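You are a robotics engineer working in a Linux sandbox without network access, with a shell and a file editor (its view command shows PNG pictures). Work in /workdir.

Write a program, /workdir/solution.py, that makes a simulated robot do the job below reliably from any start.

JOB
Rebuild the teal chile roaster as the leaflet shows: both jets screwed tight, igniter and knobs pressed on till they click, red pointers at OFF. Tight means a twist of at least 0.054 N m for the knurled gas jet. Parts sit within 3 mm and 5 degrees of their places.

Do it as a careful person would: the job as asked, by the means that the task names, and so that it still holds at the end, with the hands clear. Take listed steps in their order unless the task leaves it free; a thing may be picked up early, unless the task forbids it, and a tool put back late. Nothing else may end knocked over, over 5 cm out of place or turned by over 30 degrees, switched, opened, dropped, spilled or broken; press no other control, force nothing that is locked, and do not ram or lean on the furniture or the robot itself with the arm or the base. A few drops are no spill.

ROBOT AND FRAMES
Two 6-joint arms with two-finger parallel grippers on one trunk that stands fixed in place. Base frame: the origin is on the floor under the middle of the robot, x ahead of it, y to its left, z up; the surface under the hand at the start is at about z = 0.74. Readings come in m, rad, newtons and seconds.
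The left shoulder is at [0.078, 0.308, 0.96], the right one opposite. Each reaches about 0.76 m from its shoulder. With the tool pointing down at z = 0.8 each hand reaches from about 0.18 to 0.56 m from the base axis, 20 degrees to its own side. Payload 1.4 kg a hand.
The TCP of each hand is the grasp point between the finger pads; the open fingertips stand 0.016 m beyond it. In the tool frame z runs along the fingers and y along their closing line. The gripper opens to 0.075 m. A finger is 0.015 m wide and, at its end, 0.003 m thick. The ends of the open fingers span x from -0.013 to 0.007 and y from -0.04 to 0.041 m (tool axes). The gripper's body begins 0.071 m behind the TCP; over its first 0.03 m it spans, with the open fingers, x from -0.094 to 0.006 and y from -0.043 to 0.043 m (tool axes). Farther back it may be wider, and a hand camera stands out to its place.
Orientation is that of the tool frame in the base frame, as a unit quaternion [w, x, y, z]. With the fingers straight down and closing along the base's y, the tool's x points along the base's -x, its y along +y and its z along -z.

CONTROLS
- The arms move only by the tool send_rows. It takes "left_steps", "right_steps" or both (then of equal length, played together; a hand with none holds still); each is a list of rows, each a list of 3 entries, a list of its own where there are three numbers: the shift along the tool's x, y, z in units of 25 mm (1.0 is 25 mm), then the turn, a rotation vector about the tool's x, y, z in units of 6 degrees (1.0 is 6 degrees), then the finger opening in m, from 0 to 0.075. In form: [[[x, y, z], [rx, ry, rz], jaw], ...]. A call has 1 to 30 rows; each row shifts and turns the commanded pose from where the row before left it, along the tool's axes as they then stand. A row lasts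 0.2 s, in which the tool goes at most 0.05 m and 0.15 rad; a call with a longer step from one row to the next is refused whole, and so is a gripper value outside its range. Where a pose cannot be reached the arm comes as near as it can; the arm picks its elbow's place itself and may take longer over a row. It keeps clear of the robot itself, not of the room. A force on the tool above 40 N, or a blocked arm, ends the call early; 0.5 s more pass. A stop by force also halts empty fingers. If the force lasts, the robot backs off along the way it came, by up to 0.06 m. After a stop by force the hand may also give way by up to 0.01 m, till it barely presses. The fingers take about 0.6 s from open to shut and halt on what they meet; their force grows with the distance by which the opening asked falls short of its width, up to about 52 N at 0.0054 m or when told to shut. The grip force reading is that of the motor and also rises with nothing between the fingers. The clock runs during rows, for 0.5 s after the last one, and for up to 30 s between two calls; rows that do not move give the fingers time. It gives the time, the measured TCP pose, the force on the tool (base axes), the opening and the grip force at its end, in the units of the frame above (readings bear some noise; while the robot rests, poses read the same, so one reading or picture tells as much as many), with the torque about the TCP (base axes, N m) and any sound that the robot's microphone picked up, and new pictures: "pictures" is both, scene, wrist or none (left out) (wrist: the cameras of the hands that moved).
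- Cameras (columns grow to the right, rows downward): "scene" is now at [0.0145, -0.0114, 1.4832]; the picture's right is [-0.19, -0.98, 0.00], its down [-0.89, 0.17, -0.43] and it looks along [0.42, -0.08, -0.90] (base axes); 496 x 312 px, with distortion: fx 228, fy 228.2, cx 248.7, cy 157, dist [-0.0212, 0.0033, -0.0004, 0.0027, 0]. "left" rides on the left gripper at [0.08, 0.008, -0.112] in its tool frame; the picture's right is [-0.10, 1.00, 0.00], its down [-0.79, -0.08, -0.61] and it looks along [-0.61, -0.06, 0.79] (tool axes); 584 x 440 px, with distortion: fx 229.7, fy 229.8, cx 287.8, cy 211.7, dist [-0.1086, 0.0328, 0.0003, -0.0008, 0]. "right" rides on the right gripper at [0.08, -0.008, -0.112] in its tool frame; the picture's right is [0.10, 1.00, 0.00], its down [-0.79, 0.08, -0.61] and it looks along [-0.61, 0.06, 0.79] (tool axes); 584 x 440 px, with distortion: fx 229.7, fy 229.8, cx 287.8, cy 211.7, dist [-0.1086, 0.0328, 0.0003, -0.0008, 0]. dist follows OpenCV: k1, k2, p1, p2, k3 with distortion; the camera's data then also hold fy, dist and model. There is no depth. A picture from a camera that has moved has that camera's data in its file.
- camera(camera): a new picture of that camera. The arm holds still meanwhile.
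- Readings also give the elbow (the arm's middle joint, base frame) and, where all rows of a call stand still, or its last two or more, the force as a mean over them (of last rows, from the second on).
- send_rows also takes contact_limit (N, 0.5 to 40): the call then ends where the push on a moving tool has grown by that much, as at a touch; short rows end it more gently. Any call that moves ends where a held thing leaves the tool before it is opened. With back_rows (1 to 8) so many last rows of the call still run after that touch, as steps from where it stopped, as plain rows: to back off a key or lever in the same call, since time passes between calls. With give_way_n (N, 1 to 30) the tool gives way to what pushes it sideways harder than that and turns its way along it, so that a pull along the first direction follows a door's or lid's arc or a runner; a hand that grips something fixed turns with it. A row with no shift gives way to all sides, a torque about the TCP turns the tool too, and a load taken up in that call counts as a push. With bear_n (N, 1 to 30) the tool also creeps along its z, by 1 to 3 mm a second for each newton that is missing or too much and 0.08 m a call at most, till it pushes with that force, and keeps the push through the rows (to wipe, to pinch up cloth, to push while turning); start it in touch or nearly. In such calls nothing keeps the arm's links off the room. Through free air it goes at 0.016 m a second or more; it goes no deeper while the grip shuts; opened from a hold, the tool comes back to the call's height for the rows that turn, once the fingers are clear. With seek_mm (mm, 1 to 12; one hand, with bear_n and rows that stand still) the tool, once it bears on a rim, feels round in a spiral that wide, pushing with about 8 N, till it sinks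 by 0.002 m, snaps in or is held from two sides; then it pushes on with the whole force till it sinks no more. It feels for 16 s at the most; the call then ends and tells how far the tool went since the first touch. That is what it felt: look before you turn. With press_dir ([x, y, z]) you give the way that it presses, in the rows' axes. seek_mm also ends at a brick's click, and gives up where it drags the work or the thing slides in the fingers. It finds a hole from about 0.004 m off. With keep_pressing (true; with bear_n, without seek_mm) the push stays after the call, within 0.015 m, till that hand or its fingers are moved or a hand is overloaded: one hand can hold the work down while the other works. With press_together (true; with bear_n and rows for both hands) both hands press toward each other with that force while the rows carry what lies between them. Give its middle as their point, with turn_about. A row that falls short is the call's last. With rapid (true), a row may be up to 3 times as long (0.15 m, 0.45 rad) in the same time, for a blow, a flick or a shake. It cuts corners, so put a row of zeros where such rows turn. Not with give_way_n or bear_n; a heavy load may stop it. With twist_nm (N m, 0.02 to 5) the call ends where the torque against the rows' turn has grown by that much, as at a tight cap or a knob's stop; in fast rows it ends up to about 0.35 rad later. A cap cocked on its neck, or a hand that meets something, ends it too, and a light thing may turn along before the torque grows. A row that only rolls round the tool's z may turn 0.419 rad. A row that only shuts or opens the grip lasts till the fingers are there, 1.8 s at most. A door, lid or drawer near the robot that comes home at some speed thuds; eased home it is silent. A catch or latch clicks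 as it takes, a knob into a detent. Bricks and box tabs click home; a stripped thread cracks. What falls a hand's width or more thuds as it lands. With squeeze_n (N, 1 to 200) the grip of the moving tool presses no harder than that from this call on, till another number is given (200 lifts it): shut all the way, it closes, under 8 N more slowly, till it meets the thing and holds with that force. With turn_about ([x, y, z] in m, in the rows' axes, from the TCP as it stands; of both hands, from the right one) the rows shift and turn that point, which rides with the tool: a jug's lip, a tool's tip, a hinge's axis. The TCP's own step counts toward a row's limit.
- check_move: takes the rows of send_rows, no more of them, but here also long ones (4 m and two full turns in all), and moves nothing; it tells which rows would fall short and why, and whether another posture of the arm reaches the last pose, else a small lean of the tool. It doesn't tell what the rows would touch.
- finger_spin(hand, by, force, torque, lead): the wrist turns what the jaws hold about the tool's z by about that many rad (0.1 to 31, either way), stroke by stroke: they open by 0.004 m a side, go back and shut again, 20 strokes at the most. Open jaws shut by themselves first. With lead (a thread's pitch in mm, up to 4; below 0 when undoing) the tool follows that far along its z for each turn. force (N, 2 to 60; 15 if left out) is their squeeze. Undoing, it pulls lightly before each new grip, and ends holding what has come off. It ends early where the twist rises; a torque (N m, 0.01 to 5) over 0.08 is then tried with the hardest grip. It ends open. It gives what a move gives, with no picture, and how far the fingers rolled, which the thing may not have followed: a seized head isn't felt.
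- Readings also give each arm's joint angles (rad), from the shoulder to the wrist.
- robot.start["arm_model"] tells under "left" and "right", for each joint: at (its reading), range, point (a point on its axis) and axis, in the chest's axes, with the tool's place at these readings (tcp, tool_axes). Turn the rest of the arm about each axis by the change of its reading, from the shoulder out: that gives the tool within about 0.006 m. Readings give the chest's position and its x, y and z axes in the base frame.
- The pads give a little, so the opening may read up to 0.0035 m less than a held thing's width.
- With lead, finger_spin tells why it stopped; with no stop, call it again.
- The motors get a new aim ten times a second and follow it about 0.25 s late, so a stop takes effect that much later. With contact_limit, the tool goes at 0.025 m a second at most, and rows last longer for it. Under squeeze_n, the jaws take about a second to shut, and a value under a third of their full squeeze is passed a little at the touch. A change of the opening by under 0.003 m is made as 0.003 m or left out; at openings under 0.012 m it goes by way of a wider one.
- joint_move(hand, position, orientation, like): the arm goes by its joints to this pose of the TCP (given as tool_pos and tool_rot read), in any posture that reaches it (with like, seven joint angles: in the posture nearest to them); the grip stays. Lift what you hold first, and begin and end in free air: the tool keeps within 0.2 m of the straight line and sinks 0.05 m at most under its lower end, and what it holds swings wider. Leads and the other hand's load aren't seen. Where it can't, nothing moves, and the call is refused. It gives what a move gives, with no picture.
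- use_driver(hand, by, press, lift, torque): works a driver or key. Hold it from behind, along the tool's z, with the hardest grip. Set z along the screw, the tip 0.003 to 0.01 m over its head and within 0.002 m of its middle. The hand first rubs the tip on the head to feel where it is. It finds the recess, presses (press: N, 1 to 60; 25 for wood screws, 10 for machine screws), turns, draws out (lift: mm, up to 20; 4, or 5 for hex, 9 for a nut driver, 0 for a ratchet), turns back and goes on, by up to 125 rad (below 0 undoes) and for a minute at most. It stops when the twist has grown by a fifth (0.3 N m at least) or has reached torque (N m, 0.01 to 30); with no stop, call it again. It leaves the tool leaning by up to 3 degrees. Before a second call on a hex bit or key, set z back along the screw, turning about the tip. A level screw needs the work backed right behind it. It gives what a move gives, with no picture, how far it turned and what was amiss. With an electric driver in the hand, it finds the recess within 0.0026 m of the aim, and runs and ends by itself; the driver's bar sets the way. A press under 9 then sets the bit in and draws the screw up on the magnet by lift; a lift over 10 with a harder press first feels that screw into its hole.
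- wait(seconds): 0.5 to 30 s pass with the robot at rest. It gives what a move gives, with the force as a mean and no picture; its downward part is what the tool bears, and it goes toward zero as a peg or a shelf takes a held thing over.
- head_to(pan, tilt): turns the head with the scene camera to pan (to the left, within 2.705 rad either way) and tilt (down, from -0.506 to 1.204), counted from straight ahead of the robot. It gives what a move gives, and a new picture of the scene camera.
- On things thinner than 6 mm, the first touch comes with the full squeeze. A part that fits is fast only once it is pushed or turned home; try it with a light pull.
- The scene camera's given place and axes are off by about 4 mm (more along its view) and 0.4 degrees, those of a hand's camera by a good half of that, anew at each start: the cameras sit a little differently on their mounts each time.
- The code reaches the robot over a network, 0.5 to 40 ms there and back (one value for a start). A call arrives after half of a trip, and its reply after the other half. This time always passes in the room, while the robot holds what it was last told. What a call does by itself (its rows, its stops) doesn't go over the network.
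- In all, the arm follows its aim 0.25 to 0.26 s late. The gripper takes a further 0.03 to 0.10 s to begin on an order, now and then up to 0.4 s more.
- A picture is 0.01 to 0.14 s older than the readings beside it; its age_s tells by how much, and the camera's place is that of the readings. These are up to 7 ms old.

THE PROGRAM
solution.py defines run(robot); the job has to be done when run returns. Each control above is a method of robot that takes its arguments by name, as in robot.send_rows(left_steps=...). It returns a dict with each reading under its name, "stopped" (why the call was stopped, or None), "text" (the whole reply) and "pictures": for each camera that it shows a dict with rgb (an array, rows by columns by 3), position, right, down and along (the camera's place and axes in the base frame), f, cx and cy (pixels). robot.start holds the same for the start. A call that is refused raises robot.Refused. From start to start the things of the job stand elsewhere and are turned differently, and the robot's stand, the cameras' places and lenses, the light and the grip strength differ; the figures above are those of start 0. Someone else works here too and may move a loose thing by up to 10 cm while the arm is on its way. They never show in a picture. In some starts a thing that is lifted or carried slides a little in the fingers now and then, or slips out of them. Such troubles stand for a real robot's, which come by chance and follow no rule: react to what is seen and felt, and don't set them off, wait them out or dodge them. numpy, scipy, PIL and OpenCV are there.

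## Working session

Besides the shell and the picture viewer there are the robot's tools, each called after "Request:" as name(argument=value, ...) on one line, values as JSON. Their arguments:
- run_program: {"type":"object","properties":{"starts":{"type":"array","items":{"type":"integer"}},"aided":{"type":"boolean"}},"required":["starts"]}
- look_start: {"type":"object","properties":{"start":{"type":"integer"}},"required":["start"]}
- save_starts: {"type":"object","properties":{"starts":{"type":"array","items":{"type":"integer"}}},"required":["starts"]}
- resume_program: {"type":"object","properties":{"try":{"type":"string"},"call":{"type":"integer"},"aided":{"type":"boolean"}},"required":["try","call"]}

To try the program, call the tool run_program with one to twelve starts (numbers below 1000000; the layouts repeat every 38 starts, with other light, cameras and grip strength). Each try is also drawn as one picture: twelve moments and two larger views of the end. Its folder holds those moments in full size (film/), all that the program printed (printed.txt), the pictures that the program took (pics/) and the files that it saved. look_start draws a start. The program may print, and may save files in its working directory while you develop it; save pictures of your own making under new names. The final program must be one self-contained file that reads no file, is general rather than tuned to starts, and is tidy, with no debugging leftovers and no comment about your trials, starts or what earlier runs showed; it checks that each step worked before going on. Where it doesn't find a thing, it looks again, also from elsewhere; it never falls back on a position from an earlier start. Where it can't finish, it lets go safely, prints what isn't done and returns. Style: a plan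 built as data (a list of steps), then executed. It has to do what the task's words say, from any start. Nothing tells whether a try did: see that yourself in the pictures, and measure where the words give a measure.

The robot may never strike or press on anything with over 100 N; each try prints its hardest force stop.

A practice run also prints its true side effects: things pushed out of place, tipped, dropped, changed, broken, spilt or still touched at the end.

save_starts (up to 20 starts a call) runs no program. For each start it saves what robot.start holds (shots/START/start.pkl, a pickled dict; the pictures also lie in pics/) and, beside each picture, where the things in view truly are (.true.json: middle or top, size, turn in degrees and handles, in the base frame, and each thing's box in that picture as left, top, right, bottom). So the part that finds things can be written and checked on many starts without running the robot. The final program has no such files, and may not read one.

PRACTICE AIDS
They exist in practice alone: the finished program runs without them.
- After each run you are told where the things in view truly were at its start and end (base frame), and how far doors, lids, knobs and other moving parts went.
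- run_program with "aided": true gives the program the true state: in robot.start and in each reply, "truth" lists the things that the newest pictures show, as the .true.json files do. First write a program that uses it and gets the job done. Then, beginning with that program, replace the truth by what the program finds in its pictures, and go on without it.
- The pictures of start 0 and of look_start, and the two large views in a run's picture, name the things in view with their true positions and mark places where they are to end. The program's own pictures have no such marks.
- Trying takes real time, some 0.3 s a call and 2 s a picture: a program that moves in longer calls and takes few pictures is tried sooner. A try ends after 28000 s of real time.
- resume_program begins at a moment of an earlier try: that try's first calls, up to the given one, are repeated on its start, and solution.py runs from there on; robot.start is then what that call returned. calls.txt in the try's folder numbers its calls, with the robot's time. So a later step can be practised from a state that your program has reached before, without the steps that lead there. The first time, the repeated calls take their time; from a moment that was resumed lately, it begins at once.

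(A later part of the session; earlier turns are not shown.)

Request:
run_program(starts=[8,19,0,22,10,12,27,29,32,33,23,11], aided=true)

```text
start 8: the program ran to its end; ended at 1624 s after 889 calls; force stops 0; side effects: none; picture: runs/046_start8/film.png
truly, at the start (base frame, m): chile roaster middle [0.623, 0.05, 0.779], turned -90.0 degrees; burner body middle [0.731, 0.264, 0.767], turned -109.0 degrees; large flame ring middle [0.697, 0.417, 0.753], turned -90.0 degrees; large flame cover middle [0.548, 0.415, 0.752], turned -90.0 degrees; small flame ring middle [0.58, 0.233, 0.753], turned -90.0 degrees; small flame cover middle [0.58, 0.305, 0.753], turned -90.0 degrees; pan support middle [0.514, -0.235, 0.784], turned -180.0 degrees; pan support middle [0.514, -0.275, 0.784], turned -180.0 degrees; pan support middle [0.514, -0.315, 0.784], turned -180.0 degrees; pan support middle [0.514, -0.355, 0.784], turned -180.0 degrees; roasting screen middle [0.672, -0.25, 0.758], turned -90.0 degrees; knurled gas jet middle [0.472, -0.135, 0.77], turned -90.0 degrees; knurled gas jet middle [0.518, -0.135, 0.77], turned -90.0 degrees; spark igniter middle [0.495, -0.185, 0.769], turned -90.0 degrees; gas knob middle [0.495, 0.237, 0.76], turned -65.0 degrees; gas knob middle [0.445, 0.302, 0.757], turned -25.0 degrees
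truly, at the end (base frame, m): chile roaster middle [0.335, 0.043, 0.779], turned -84.0 degrees; burner body middle [0.357, 0.046, 0.822], turned -83.0 degrees; large flame ring middle [0.357, 0.046, 0.831], turned 124.0 degrees; large flame cover middle [0.356, 0.046, 0.838], turned -85.0 degrees; small flame ring middle [0.357, 0.046, 0.843], turned -84.0 degrees; small flame cover middle [0.358, 0.045, 0.851], turned -84.0 degrees; pan support middle [0.42, -0.006, 0.839], turned -39.0 degrees; pan support middle [0.408, 0.109, 0.839], turned 51.0 degrees; pan support middle [0.306, -0.017, 0.839], turned -129.0 degrees; pan support middle [0.294, 0.096, 0.839], turned 141.0 degrees; roasting screen middle [0.36, 0.012, 0.888], turned -83.0 degrees; spark igniter middle [0.283, 0.038, 0.817], turned -85.0 degrees; gas knob middle [0.214, 0.086, 0.816], turned -84.0 degrees; gas knob middle [0.225, -0.024, 0.816], turned -84.0 degrees; mill spindle middle [0.495, 0.548, 0.838], turned -90.0 degrees; crank washer middle [0.495, 0.598, 0.778], turned -90.0 degrees

start 19: the program ran to its end; ended at 1907 s after 1038 calls; force stops 0; side effects: none; picture: runs/046_start19/film.png
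truly, at the start (base frame, m): chile roaster middle [0.61, 0.056, 0.779], turned -87.0 degrees; burner body middle [0.697, 0.271, 0.767], turned -90.0 degrees; large flame ring middle [0.713, 0.413, 0.753], turned -159.0 degrees; large flame cover middle [0.548, 0.415, 0.752], turned -90.0 degrees; small flame ring middle [0.58, 0.233, 0.753], turned -90.0 degrees; small flame cover middle [0.58, 0.305, 0.753], turned -90.0 degrees; pan support middle [0.521, -0.225, 0.784], turned -179.0 degrees; pan support middle [0.522, -0.265, 0.784], turned -179.0 degrees; pan support middle [0.522, -0.305, 0.784], turned -179.0 degrees; pan support middle [0.523, -0.345, 0.784], turned -179.0 degrees; roasting screen middle [0.672, -0.25, 0.758], turned -90.0 degrees; knurled gas jet middle [0.477, -0.126, 0.77], turned -89.0 degrees; knurled gas jet middle [0.523, -0.125, 0.77], turned -89.0 degrees; spark igniter middle [0.501, -0.175, 0.769], turned -89.0 degrees; gas knob middle [0.477, 0.231, 0.76], turned 60.0 degrees; gas knob middle [0.466, 0.314, 0.76], turned -25.0 degrees
truly, at the end (base frame, m): chile roaster middle [0.327, 0.044, 0.779], turned -81.0 degrees; burner body middle [0.349, 0.047, 0.822], turned -77.0 degrees; large flame ring middle [0.349, 0.047, 0.831], turned 73.0 degrees; large flame cover middle [0.348, 0.047, 0.838], turned -87.0 degrees; small flame ring middle [0.35, 0.047, 0.843], turned -79.0 degrees; small flame cover middle [0.35, 0.047, 0.851], turned -81.0 degrees; pan support middle [0.396, 0.113, 0.839], turned 54.0 degrees; pan support middle [0.283, 0.095, 0.839], turned 144.0 degrees; pan support middle [0.414, 0.001, 0.839], turned -36.0 degrees; pan support middle [0.301, -0.018, 0.839], turned -126.0 degrees; roasting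 screen middle [0.355, 0.013, 0.888], turned -80.0 degrees; spark igniter middle [0.276, 0.036, 0.817], turned -80.0 degrees; gas knob middle [0.221, -0.028, 0.816], turned -80.0 degrees; gas knob middle [0.204, 0.08, 0.816], turned -81.0 degrees; mill spindle middle [0.495, 0.548, 0.838], turned -90.0 degrees; crank washer middle [0.495, 0.598, 0.778], turned -90.0 degrees

start 0: the program ran to its end; ended at 1947 s after 1047 calls; force stops 0; side effects: none; picture: runs/046_start0/film.png
truly, at the start (base frame, m): chile roaster middle [0.59, -0.053, 0.779], turned -91.0 degrees; burner body middle [0.678, 0.186, 0.767], turned 2.0 degrees; large flame ring middle [0.697, 0.317, 0.753], turned -90.0 degrees; large flame cover middle [0.548, 0.315, 0.752], turned -90.0 degrees; small flame ring middle [0.569, 0.148, 0.753], turned -84.0 degrees; small flame cover middle [0.402, 0.229, 0.747], turned 67.0 degrees; pan support middle [0.514, -0.335, 0.784], turned -180.0 degrees; pan support middle [0.514, -0.375, 0.784], turned -180.0 degrees; pan support middle [0.514, -0.415, 0.784], turned -180.0 degrees; pan support middle [0.514, -0.455, 0.784], turned -180.0 degrees; roasting screen middle [0.67, -0.362, 0.758], turned -88.0 degrees; knurled gas jet middle [0.472, -0.235, 0.77], turned -90.0 degrees; knurled gas jet middle [0.518, -0.235, 0.77], turned -90.0 degrees; spark igniter middle [0.495, -0.285, 0.769], turned -90.0 degrees; gas knob middle [0.45, 0.147, 0.758], turned 2.0 degrees; gas knob middle [0.479, 0.203, 0.76], turned -170.0 degrees
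truly, at the end (base frame, m): chile roaster middle [0.324, -0.05, 0.779], turned -97.0 degrees; burner body middle [0.345, -0.052, 0.822], turned -98.0 degrees; large flame ring middle [0.345, -0.053, 0.831], turned 157.0 degrees; large flame cover middle [0.344, -0.053, 0.838], turned -160.0 degrees; small flame ring middle [0.346, -0.052, 0.843], turned -166.0 degrees; small flame cover middle [0.346, -0.051, 0.851], turned -91.0 degrees; pan support middle [0.411, -0.003, 0.839], turned 38.0 degrees; pan support middle [0.396, -0.117, 0.839], turned -52.0 degrees; pan support middle [0.297, 0.011, 0.839], turned 128.0 degrees; pan support middle [0.282, -0.102, 0.839], turned -142.0 degrees; roasting screen middle [0.34, -0.088, 0.888], turned -98.0 degrees; spark igniter middle [0.273, -0.043, 0.817], turned -98.0 degrees; gas knob middle [0.202, -0.09, 0.816], turned -97.0 degrees; gas knob middle [0.216, 0.02, 0.816], turned -97.0 degrees; mill spindle middle [0.495, 0.448, 0.838], turned -90.0 degrees; crank washer middle [0.495, 0.498, 0.778], turned -90.0 degrees

start 22: the program ran to its end; ended at 2311 s after 1293 calls; force stops 0; side effects: roaster screen is still touched; picture: runs/046_start22/film.png
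truly, at the start (base frame, m): chile roaster middle [0.589, -0.053, 0.779], turned -88.0 degrees; burner body middle [0.734, 0.174, 0.767], turned -98.0 degrees; large flame ring middle [0.697, 0.317, 0.753], turned -90.0 degrees; large flame cover middle [0.464, 0.328, 0.752], turned 109.0 degrees; small flame ring middle [0.433, 0.203, 0.747], turned -166.0 degrees; small flame cover middle [0.587, 0.257, 0.753], turned -60.0 degrees; pan support middle [0.514, -0.335, 0.784], turned -180.0 degrees; pan support middle [0.514, -0.375, 0.784], turned -180.0 degrees; pan support middle [0.514, -0.415, 0.784], turned -180.0 degrees; pan support middle [0.514, -0.455, 0.784], turned -180.0 degrees; roasting screen middle [0.672, -0.35, 0.758], turned -90.0 degrees; knurled gas jet middle [0.472, -0.235, 0.77], turned -90.0 degrees; knurled gas jet middle [0.518, -0.235, 0.77], turned -90.0 degrees; spark igniter middle [0.495, -0.285, 0.769], turned -90.0 degrees; gas knob middle [0.478, 0.14, 0.76], turned -28.0 degrees; gas knob middle [0.599, 0.188, 0.76], turned 9.0 degrees
truly, at the end (base frame, m): chile roaster middle [0.334, -0.047, 0.779], turned -99.0 degrees; burner body middle [0.354, -0.05, 0.822], turned -98.0 degrees; large flame ring middle [0.353, -0.049, 0.831], turned 154.0 degrees; large flame cover middle [0.352, -0.049, 0.838], turned 24.0 degrees; small flame ring middle [0.355, -0.05, 0.843], turned 30.0 degrees; small flame cover middle [0.355, -0.05, 0.851], turned -68.0 degrees; pan support middle [0.307, 0.015, 0.839], turned 125.0 degrees; pan support middle [0.289, -0.098, 0.839], turned -144.0 degrees; pan support middle [0.421, -0.003, 0.839], turned 36.0 degrees; pan support middle [0.403, -0.116, 0.839], turned -54.0 degrees;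 roasting screen middle [0.488, -0.142, 0.891], turned -133.0 degrees; spark igniter middle [0.282, -0.039, 0.817], turned -100.0 degrees; gas knob middle [0.228, 0.026, 0.816], turned -99.0 degrees; gas knob middle [0.21, -0.083, 0.816], turned -99.0 degrees; parts stand middle [0.495, -0.345, 0.751], turned -90.0 degrees; mill spindle middle [0.495, 0.448, 0.838], turned -90.0 degrees

start 10: the program ran to its end; ended at 2630 s after 1494 calls; force stops 0; side effects: none; picture: runs/046_start10/film.png
truly, at the start (base frame, m): chile roaster middle [0.557, -0.011, 0.779], turned -87.0 degrees; burner body middle [0.685, 0.221, 0.767], turned 107.0 degrees; large flame ring middle [0.647, 0.367, 0.753], turned -90.0 degrees; large flame cover middle [0.498, 0.365, 0.752], turned -90.0 degrees; small flame ring middle [0.556, 0.175, 0.753], turned 86.0 degrees; small flame cover middle [0.53, 0.255, 0.753], turned -90.0 degrees; pan support middle [0.464, -0.285, 0.784], turned -180.0 degrees; pan support middle [0.464, -0.325, 0.784], turned -180.0 degrees; pan support middle [0.464, -0.365, 0.784], turned -180.0 degrees; pan support middle [0.464, -0.405, 0.784], turned -180.0 degrees; roasting screen middle [0.622, -0.3, 0.758], turned -90.0 degrees; knurled gas jet middle [0.422, -0.185, 0.77], turned -90.0 degrees; knurled gas jet middle [0.468, -0.185, 0.77], turned -90.0 degrees; spark igniter middle [0.5, -0.247, 0.746], turned 75.0 degrees; gas knob middle [0.425, 0.178, 0.76], turned 12.0 degrees; gas knob middle [0.396, 0.258, 0.757], turned -39.0 degrees
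truly, at the end (base frame, m): chile roaster middle [0.329, -0.011, 0.779], turned -92.0 degrees; burner body middle [0.35, -0.011, 0.822], turned 88.0 degrees; large flame cover middle [0.35, -0.009, 0.838], turned -90.0 degrees; small flame ring middle [0.35, -0.01, 0.843], turned -156.0 degrees; small flame cover middle [0.53, 0.255, 0.753], turned -90.0 degrees; pan support middle [0.411, 0.043, 0.839], turned 42.0 degrees; pan support middle [0.291, -0.067, 0.839], turned -138.0 degrees; pan support middle [0.296, 0.048, 0.839], turned 132.0 degrees; pan support middle [0.405, -0.072, 0.839], turned -47.0 degrees; roasting screen middle [0.351, -0.049, 0.888], turned -92.0 degrees; spark igniter middle [0.277, -0.009, 0.817], turned -85.0 degrees; gas knob middle [0.246, 0.444, 0.754], turned -38.0 degrees; gas knob middle [0.225, 0.405, 0.754], turned -38.0 degrees; mill spindle middle [0.445, 0.498, 0.838], turned -90.0 degrees; crank washer middle [0.445, 0.548, 0.778], turned -90.0 degrees; spindle block middle [0.445, 0.52, 0.758], turned -90.0 degrees

start 12: the program ran to its end; ended at 2328 s after 1221 calls; force stops 4, the hardest at 51 N; side effects: roaster screen is still touched; picture: runs/046_start12/film.png
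truly, at the start (base frame, m): chile roaster middle [0.573, -0.05, 0.779], turned -90.0 degrees; burner body middle [0.714, 0.18, 0.767], turned -4.0 degrees; large flame ring middle [0.647, 0.317, 0.753], turned -90.0 degrees; large flame cover middle [0.498, 0.315, 0.752], turned -90.0 degrees; small flame ring middle [0.53, 0.133, 0.753], turned -90.0 degrees; small flame cover middle [0.53, 0.205, 0.753], turned -90.0 degrees; pan support middle [0.464, -0.335, 0.784], turned -180.0 degrees; pan support middle [0.464, -0.375, 0.784], turned -180.0 degrees; pan support middle [0.464, -0.415, 0.784], turned -180.0 degrees; pan support middle [0.464, -0.455, 0.784], turned -180.0 degrees; roasting screen middle [0.623, -0.334, 0.758], turned -90.0 degrees; knurled gas jet middle [0.422, -0.235, 0.77], turned -90.0 degrees; knurled gas jet middle [0.468, -0.235, 0.77], turned -90.0 degrees; spark igniter middle [0.497, -0.293, 0.746], turned 75.0 degrees; gas knob middle [0.4, 0.128, 0.758], turned 127.0 degrees; gas knob middle [0.445, 0.209, 0.76], turned -125.0 degrees
truly, at the end (base frame, m): chile roaster middle [0.327, -0.044, 0.779], turned -99.0 degrees; burner body middle [0.349, -0.048, 0.822], turned -99.0 degrees; large flame ring middle [0.348, -0.047, 0.831], turned -99.0 degrees; large flame cover middle [0.348, -0.048, 0.838], turned -153.0 degrees; small flame ring middle [0.35, -0.048, 0.843], turned 22.0 degrees; small flame cover middle [0.349, -0.049, 0.851], turned -99.0 degrees; pan support middle [0.415, -0.001, 0.839], turned 36.0 degrees; pan support middle [0.394, -0.115, 0.84], turned -55.0 degrees; pan support middle [0.301, 0.018, 0.839], turned 125.0 degrees; pan support middle [0.282, -0.095, 0.839], turned -145.0 degrees;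 roasting screen middle [0.471, -0.101, 0.828], turned -115.0 degrees; spark igniter middle [0.275, -0.035, 0.817], turned -19.0 degrees; gas knob middle [0.203, -0.079, 0.816], turned -100.0 degrees; gas knob middle [0.221, 0.029, 0.816], turned -100.0 degrees; parts stand middle [0.445, -0.345, 0.751], turned -90.0 degrees; mill spindle middle [0.445, 0.448, 0.838], turned -90.0 degrees

start 27: the program ran to its end; ended at 2550 s after 1367 calls; force stops 3, the hardest at 40 N; side effects: roaster screen is still touched; roaster stand is still touched; picture: runs/046_start27/film.png
truly, at the start (base frame, m): chile roaster middle [0.541, 0.047, 0.779], turned -96.0 degrees; burner body middle [0.647, 0.271, 0.767], turned -90.0 degrees; large flame ring middle [0.647, 0.417, 0.753], turned -90.0 degrees; large flame cover middle [0.498, 0.415, 0.752], turned -90.0 degrees; small flame cover middle [0.53, 0.305, 0.753], turned -90.0 degrees; pan support middle [0.464, -0.235, 0.784], turned -180.0 degrees; pan support middle [0.464, -0.275, 0.784], turned -180.0 degrees; pan support middle [0.464, -0.315, 0.784], turned -180.0 degrees; pan support middle [0.464, -0.355, 0.784], turned -180.0 degrees; roasting screen middle [0.622, -0.25, 0.758], turned -90.0 degrees; knurled gas jet middle [0.422, -0.135, 0.77], turned -90.0 degrees; knurled gas jet middle [0.468, -0.135, 0.77], turned -90.0 degrees; spark igniter middle [0.504, -0.165, 0.746], turned -133.0 degrees; gas knob middle [0.445, 0.237, 0.76], turned -65.0 degrees; gas knob middle [0.445, 0.309, 0.76], turned -125.0 degrees; parts stand middle [0.445, -0.245, 0.751], turned -90.0 degrees
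truly, at the end (base frame, m): chile roaster middle [0.34, 0.046, 0.779], turned -92.0 degrees; burner body middle [0.362, 0.046, 0.822], turned -92.0 degrees; large flame ring middle [0.363, 0.045, 0.831], turned -94.0 degrees; large flame cover middle [0.362, 0.044, 0.838], turned -94.0 degrees; small flame ring middle [0.363, 0.045, 0.843], turned -87.0 degrees; small flame cover middle [0.363, 0.045, 0.851], turned -92.0 degrees; pan support middle [0.304, -0.01, 0.839], turned -137.0 degrees; pan support middle [0.306, 0.104, 0.839], turned 133.0 degrees; pan support middle [0.421, 0.101, 0.839], turned 43.0 degrees; pan support middle [0.419, -0.014, 0.839], turned -47.0 degrees; roasting screen middle [0.51, 0.002, 0.799], turned -108.0 degrees; spark igniter middle [0.288, 0.047, 0.817], turned 170.0 degrees; gas knob middle [0.223, -0.006, 0.816], turned -91.0 degrees; gas knob middle [0.25, -0.443, 0.754], turned 50.0 degrees; parts stand middle [0.445, -0.246, 0.751], turned -90.0 degrees; mill spindle middle [0.445, 0.548, 0.838], turned -90.0 degrees

start 29: the program ran to its end; ended at 1943 s after 1041 calls; force stops 0; side effects: none; picture: runs/046_start29/film.png
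truly, at the start (base frame, m): chile roaster middle [0.57, -0.002, 0.779], turned -89.0 degrees; burner body middle [0.647, 0.221, 0.767], turned -90.0 degrees; large flame ring middle [0.647, 0.367, 0.753], turned -90.0 degrees; large flame cover middle [0.498, 0.365, 0.752], turned -90.0 degrees; small flame ring middle [0.53, 0.183, 0.753], turned -90.0 degrees; small flame cover middle [0.343, 0.345, 0.747], turned 90.0 degrees; pan support middle [0.464, -0.285, 0.784], turned -180.0 degrees; pan support middle [0.464, -0.325, 0.784], turned -180.0 degrees; pan support middle [0.464, -0.365, 0.784], turned -180.0 degrees; pan support middle [0.464, -0.405, 0.784], turned -180.0 degrees; roasting screen middle [0.622, -0.3, 0.758], turned -90.0 degrees; knurled gas jet middle [0.422, -0.185, 0.77], turned -90.0 degrees; knurled gas jet middle [0.468, -0.185, 0.77], turned -90.0 degrees; spark igniter middle [0.497, -0.229, 0.746], turned -88.0 degrees; gas knob middle [0.445, 0.187, 0.76], turned -65.0 degrees; gas knob middle [0.483, 0.254, 0.76], turned 62.0 degrees
truly, at the end (base frame, m): chile roaster middle [0.327, 0.006, 0.779], turned -96.0 degrees; burner body middle [0.35, 0.005, 0.822], turned -95.0 degrees; large flame ring middle [0.35, 0.004, 0.831], turned -83.0 degrees; large flame cover middle [0.349, 0.004, 0.838], turned -97.0 degrees; small flame ring middle [0.35, 0.005, 0.843], turned -92.0 degrees; small flame cover middle [0.35, 0.005, 0.851], turned 129.0 degrees; pan support middle [0.412, 0.054, 0.839], turned 39.0 degrees; pan support middle [0.4, -0.059, 0.839], turned -51.0 degrees; pan support middle [0.298, 0.067, 0.839], turned 129.0 degrees; pan support middle [0.285, -0.047, 0.839], turned -141.0 degrees; roasting screen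 middle [0.346, -0.031, 0.888], turned -97.0 degrees; spark igniter middle [0.275, 0.012, 0.817], turned -88.0 degrees; gas knob middle [0.217, 0.073, 0.816], turned -97.0 degrees; gas knob middle [0.206, -0.036, 0.816], turned -96.0 degrees; mill spindle middle [0.445, 0.498, 0.838], turned -90.0 degrees; crank washer middle [0.445, 0.548, 0.778], turned -90.0 degrees

start 32: the program ran to its end; ended at 2496 s after 1262 calls; force stops 0; side effects: roaster screen is still touched; picture: runs/046_start32/film.png
truly, at the start (base frame, m): chile roaster middle [0.573, 0.05, 0.779], turned -90.0 degrees; burner body middle [0.657, 0.265, 0.767], turned 25.0 degrees; large flame ring middle [0.7, 0.423, 0.753], turned -176.0 degrees; large flame cover middle [0.498, 0.415, 0.752], turned -90.0 degrees; small flame ring middle [0.391, 0.395, 0.75], turned -7.0 degrees; small flame cover middle [0.515, 0.288, 0.753], turned -142.0 degrees; pan support middle [0.464, -0.235, 0.784], turned -180.0 degrees; pan support middle [0.464, -0.275, 0.784], turned -180.0 degrees; pan support middle [0.464, -0.315, 0.784], turned -180.0 degrees; pan support middle [0.464, -0.355, 0.784], turned -180.0 degrees; roasting screen middle [0.622, -0.25, 0.758], turned -90.0 degrees; knurled gas jet middle [0.422, -0.135, 0.77], turned -90.0 degrees; knurled gas jet middle [0.468, -0.135, 0.77], turned -90.0 degrees; spark igniter middle [0.497, -0.199, 0.746], turned -96.0 degrees; gas knob middle [0.39, 0.254, 0.754], turned 118.0 degrees; gas knob middle [0.353, 0.321, 0.754], turned -77.0 degrees
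truly, at the end (base frame, m): chile roaster middle [0.324, 0.045, 0.779], turned -82.0 degrees; burner body middle [0.346, 0.047, 0.822], turned -80.0 degrees; large flame ring middle [0.346, 0.048, 0.831], turned -174.0 degrees; large flame cover middle [0.346, 0.047, 0.838], turned -91.0 degrees; small flame ring middle [0.391, 0.395, 0.75], turned -8.0 degrees; small flame cover middle [0.343, 0.047, 0.85], turned -15.0 degrees; pan support middle [0.297, -0.016, 0.839], turned -127.0 degrees; pan support middle [0.281, 0.098, 0.839], turned 143.0 degrees; pan support middle [0.396, 0.113, 0.839], turned 53.0 degrees; pan support middle [0.411, -0.001, 0.839], turned -37.0 degrees; roasting screen middle [0.519, 0.004, 0.841], turned -138.0 degrees; gas knob middle [0.216, -0.024, 0.816], turned -83.0 degrees; gas knob middle [0.202, 0.085, 0.816], turned -83.0 degrees; parts stand middle [0.452, -0.245, 0.751], turned -93.0 degrees; mill spindle middle [0.445, 0.548, 0.838], turned -90.0 degrees; crank washer middle [0.445, 0.598, 0.778], turned -90.0 degrees

start 33: the program ran to its end; ended at 2618 s after 1388 calls; force stops 0; side effects: none; picture: runs/046_start33/film.png
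truly, at the start (base frame, m): chile roaster middle [0.515, 0.013, 0.779], turned 91.0 degrees; burner body middle [0.647, 0.221, 0.767], turned -90.0 degrees; large flame ring middle [0.698, 0.366, 0.753], turned -14.0 degrees; large flame cover middle [0.538, 0.367, 0.752], turned -100.0 degrees; small flame ring middle [0.53, 0.183, 0.753], turned -90.0 degrees; small flame cover middle [0.53, 0.255, 0.753], turned -90.0 degrees; pan support middle [0.466, -0.295, 0.784], turned -177.0 degrees; pan support middle [0.469, -0.335, 0.784], turned -177.0 degrees; pan support middle [0.471, -0.375, 0.784], turned -177.0 degrees; pan support middle [0.473, -0.415, 0.784], turned -177.0 degrees; roasting screen middle [0.622, -0.3, 0.758], turned -90.0 degrees; knurled gas jet middle [0.419, -0.198, 0.77], turned -87.0 degrees; knurled gas jet middle [0.465, -0.195, 0.77], turned -87.0 degrees; spark igniter middle [0.5, -0.23, 0.746], turned 133.0 degrees; gas knob middle [0.445, 0.187, 0.76], turned -65.0 degrees; gas knob middle [0.435, 0.271, 0.76], turned -92.0 degrees
truly, at the end (base frame, m): chile roaster middle [0.349, 0.01, 0.779], turned 91.0 degrees; burner body middle [0.328, 0.009, 0.822], turned -86.0 degrees; large flame ring middle [0.692, 0.365, 0.753], turned -14.0 degrees; large flame cover middle [0.329, 0.01, 0.835], turned -142.0 degrees; small flame ring middle [0.328, 0.009, 0.843], turned -179.0 degrees; small flame cover middle [0.327, 0.009, 0.851], turned 166.0 degrees; pan support middle [0.268, 0.066, 0.839], turned 136.0 degrees; pan support middle [0.271, -0.049, 0.839], turned -134.0 degrees; pan support middle [0.386, -0.046, 0.839], turned -44.0 degrees; pan support middle [0.383, 0.069, 0.839], turned 46.0 degrees; roasting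 screen middle [0.328, 0.046, 0.888], turned 92.0 degrees; spark igniter middle [0.401, 0.012, 0.817], turned -136.0 degrees; gas knob middle [0.464, 0.068, 0.816], turned 92.0 degrees; gas knob middle [0.466, -0.042, 0.816], turned 91.0 degrees; mill spindle middle [0.445, 0.498, 0.838], turned -90.0 degrees; crank washer middle [0.445, 0.548, 0.778], turned -90.0 degrees

start 23: the program ran to its end; ended at 2774 s after 1441 calls; force stops 0; side effects: none; picture: runs/046_start23/film.png
truly, at the start (base frame, m): chile roaster middle [0.61, -0.107, 0.779], turned 88.0 degrees; burner body middle [0.699, 0.112, 0.767], turned -90.0 degrees; large flame ring middle [0.699, 0.258, 0.753], turned -90.0 degrees; large flame cover middle [0.55, 0.256, 0.752], turned -90.0 degrees; small flame ring middle [0.582, 0.074, 0.753], turned -90.0 degrees; small flame cover middle [0.556, 0.136, 0.753], turned 163.0 degrees; pan support middle [0.517, -0.438, 0.784], turned -177.0 degrees; pan support middle [0.518, -0.477, 0.784], turned -177.0 degrees; pan support middle [0.52, -0.517, 0.784], turned -177.0 degrees; roasting screen middle [0.672, -0.4, 0.758], turned -90.0 degrees; knurled gas jet middle [0.469, -0.299, 0.77], turned -87.0 degrees; knurled gas jet middle [0.515, -0.297, 0.77], turned -87.0 degrees; spark igniter middle [0.435, -0.371, 0.746], turned 143.0 degrees; gas knob middle [0.468, 0.106, 0.76], turned -135.0 degrees; gas knob middle [0.389, 0.183, 0.754], turned 137.0 degrees; mill spindle middle [0.495, 0.398, 0.838], turned -90.0 degrees
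truly, at the end (base frame, m): chile roaster middle [0.341, -0.107, 0.779], turned 88.0 degrees; burner body middle [0.318, -0.105, 0.822], turned -92.0 degrees; large flame ring middle [0.318, -0.106, 0.831], turned 147.0 degrees; large flame cover middle [0.318, -0.105, 0.838], turned -153.0 degrees; small flame ring middle [0.318, -0.106, 0.843], turned -137.0 degrees; small flame cover middle [0.318, -0.106, 0.851], turned 101.0 degrees; pan support middle [0.26, -0.161, 0.839], turned -137.0 degrees; pan support middle [0.264, -0.046, 0.839], turned 133.0 degrees; pan support middle [0.375, -0.165, 0.839], turned -47.0 degrees; pan support middle [0.378, -0.05, 0.839], turned 43.0 degrees; roasting screen middle [0.319, -0.068, 0.888], turned 89.0 degrees; spark igniter middle [0.393, -0.108, 0.817], turned 147.0 degrees; gas knob middle [0.459, -0.055, 0.816], turned 88.0 degrees; gas knob middle [0.455, -0.165, 0.816], turned 88.0 degrees; mill spindle middle [0.495, 0.398, 0.838], turned -90.0 degrees; crank washer middle [0.495, 0.448, 0.778], turned -90.0 degrees

start 11: the program ran to its end; ended at 2309 s after 1211 calls; force stops 0; side effects: none; picture: runs/046_start11/film.png
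truly, at the start (base frame, m): chile roaster middle [0.568, -0.013, 0.779], turned -88.0 degrees; burner body middle [0.647, 0.221, 0.767], turned -90.0 degrees; large flame ring middle [0.63, 0.349, 0.753], turned -91.0 degrees; large flame cover middle [0.454, 0.371, 0.752], turned -87.0 degrees; small flame ring middle [0.53, 0.183, 0.753], turned -90.0 degrees; small flame cover middle [0.546, 0.245, 0.753], turned -173.0 degrees; pan support middle [0.464, -0.285, 0.784], turned -180.0 degrees; pan support middle [0.464, -0.325, 0.784], turned -180.0 degrees; pan support middle [0.464, -0.365, 0.784], turned -180.0 degrees; pan support middle [0.464, -0.405, 0.784], turned -180.0 degrees; roasting screen middle [0.626, -0.401, 0.758], turned 89.0 degrees; knurled gas jet middle [0.422, -0.185, 0.77], turned -90.0 degrees; knurled gas jet middle [0.468, -0.185, 0.77], turned -90.0 degrees; spark igniter middle [0.389, -0.229, 0.746], turned 139.0 degrees; gas knob middle [0.469, 0.174, 0.76], turned -133.0 degrees; gas knob middle [0.477, 0.26, 0.76], turned -178.0 degrees
truly, at the end (base frame, m): chile roaster middle [0.329, -0.01, 0.779], turned -92.0 degrees; burner body middle [0.352, -0.009, 0.822], turned -93.0 degrees; large flame ring middle [0.35, -0.009, 0.831], turned -90.0 degrees; large flame cover middle [0.349, -0.01, 0.838], turned -180.0 degrees; small flame ring middle [0.352, -0.01, 0.843], turned 29.0 degrees; small flame cover middle [0.351, -0.01, 0.851], turned -10.0 degrees; pan support middle [0.411, 0.045, 0.839], turned 43.0 degrees; pan support middle [0.406, -0.07, 0.839], turned -47.0 degrees; pan support middle [0.296, 0.049, 0.839], turned 133.0 degrees; pan support middle [0.291, -0.066, 0.839], turned -137.0 degrees;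 roasting screen middle [0.35, -0.05, 0.888], turned -92.0 degrees; spark igniter middle [0.277, -0.008, 0.817], turned 18.0 degrees; gas knob middle [0.215, 0.049, 0.816], turned -92.0 degrees; gas knob middle [0.211, -0.061, 0.816], turned -92.0 degrees; mill spindle middle [0.445, 0.498, 0.838], turned -90.0 degrees; crank washer middle [0.445, 0.548, 0.778], turned -90.0 degrees
```

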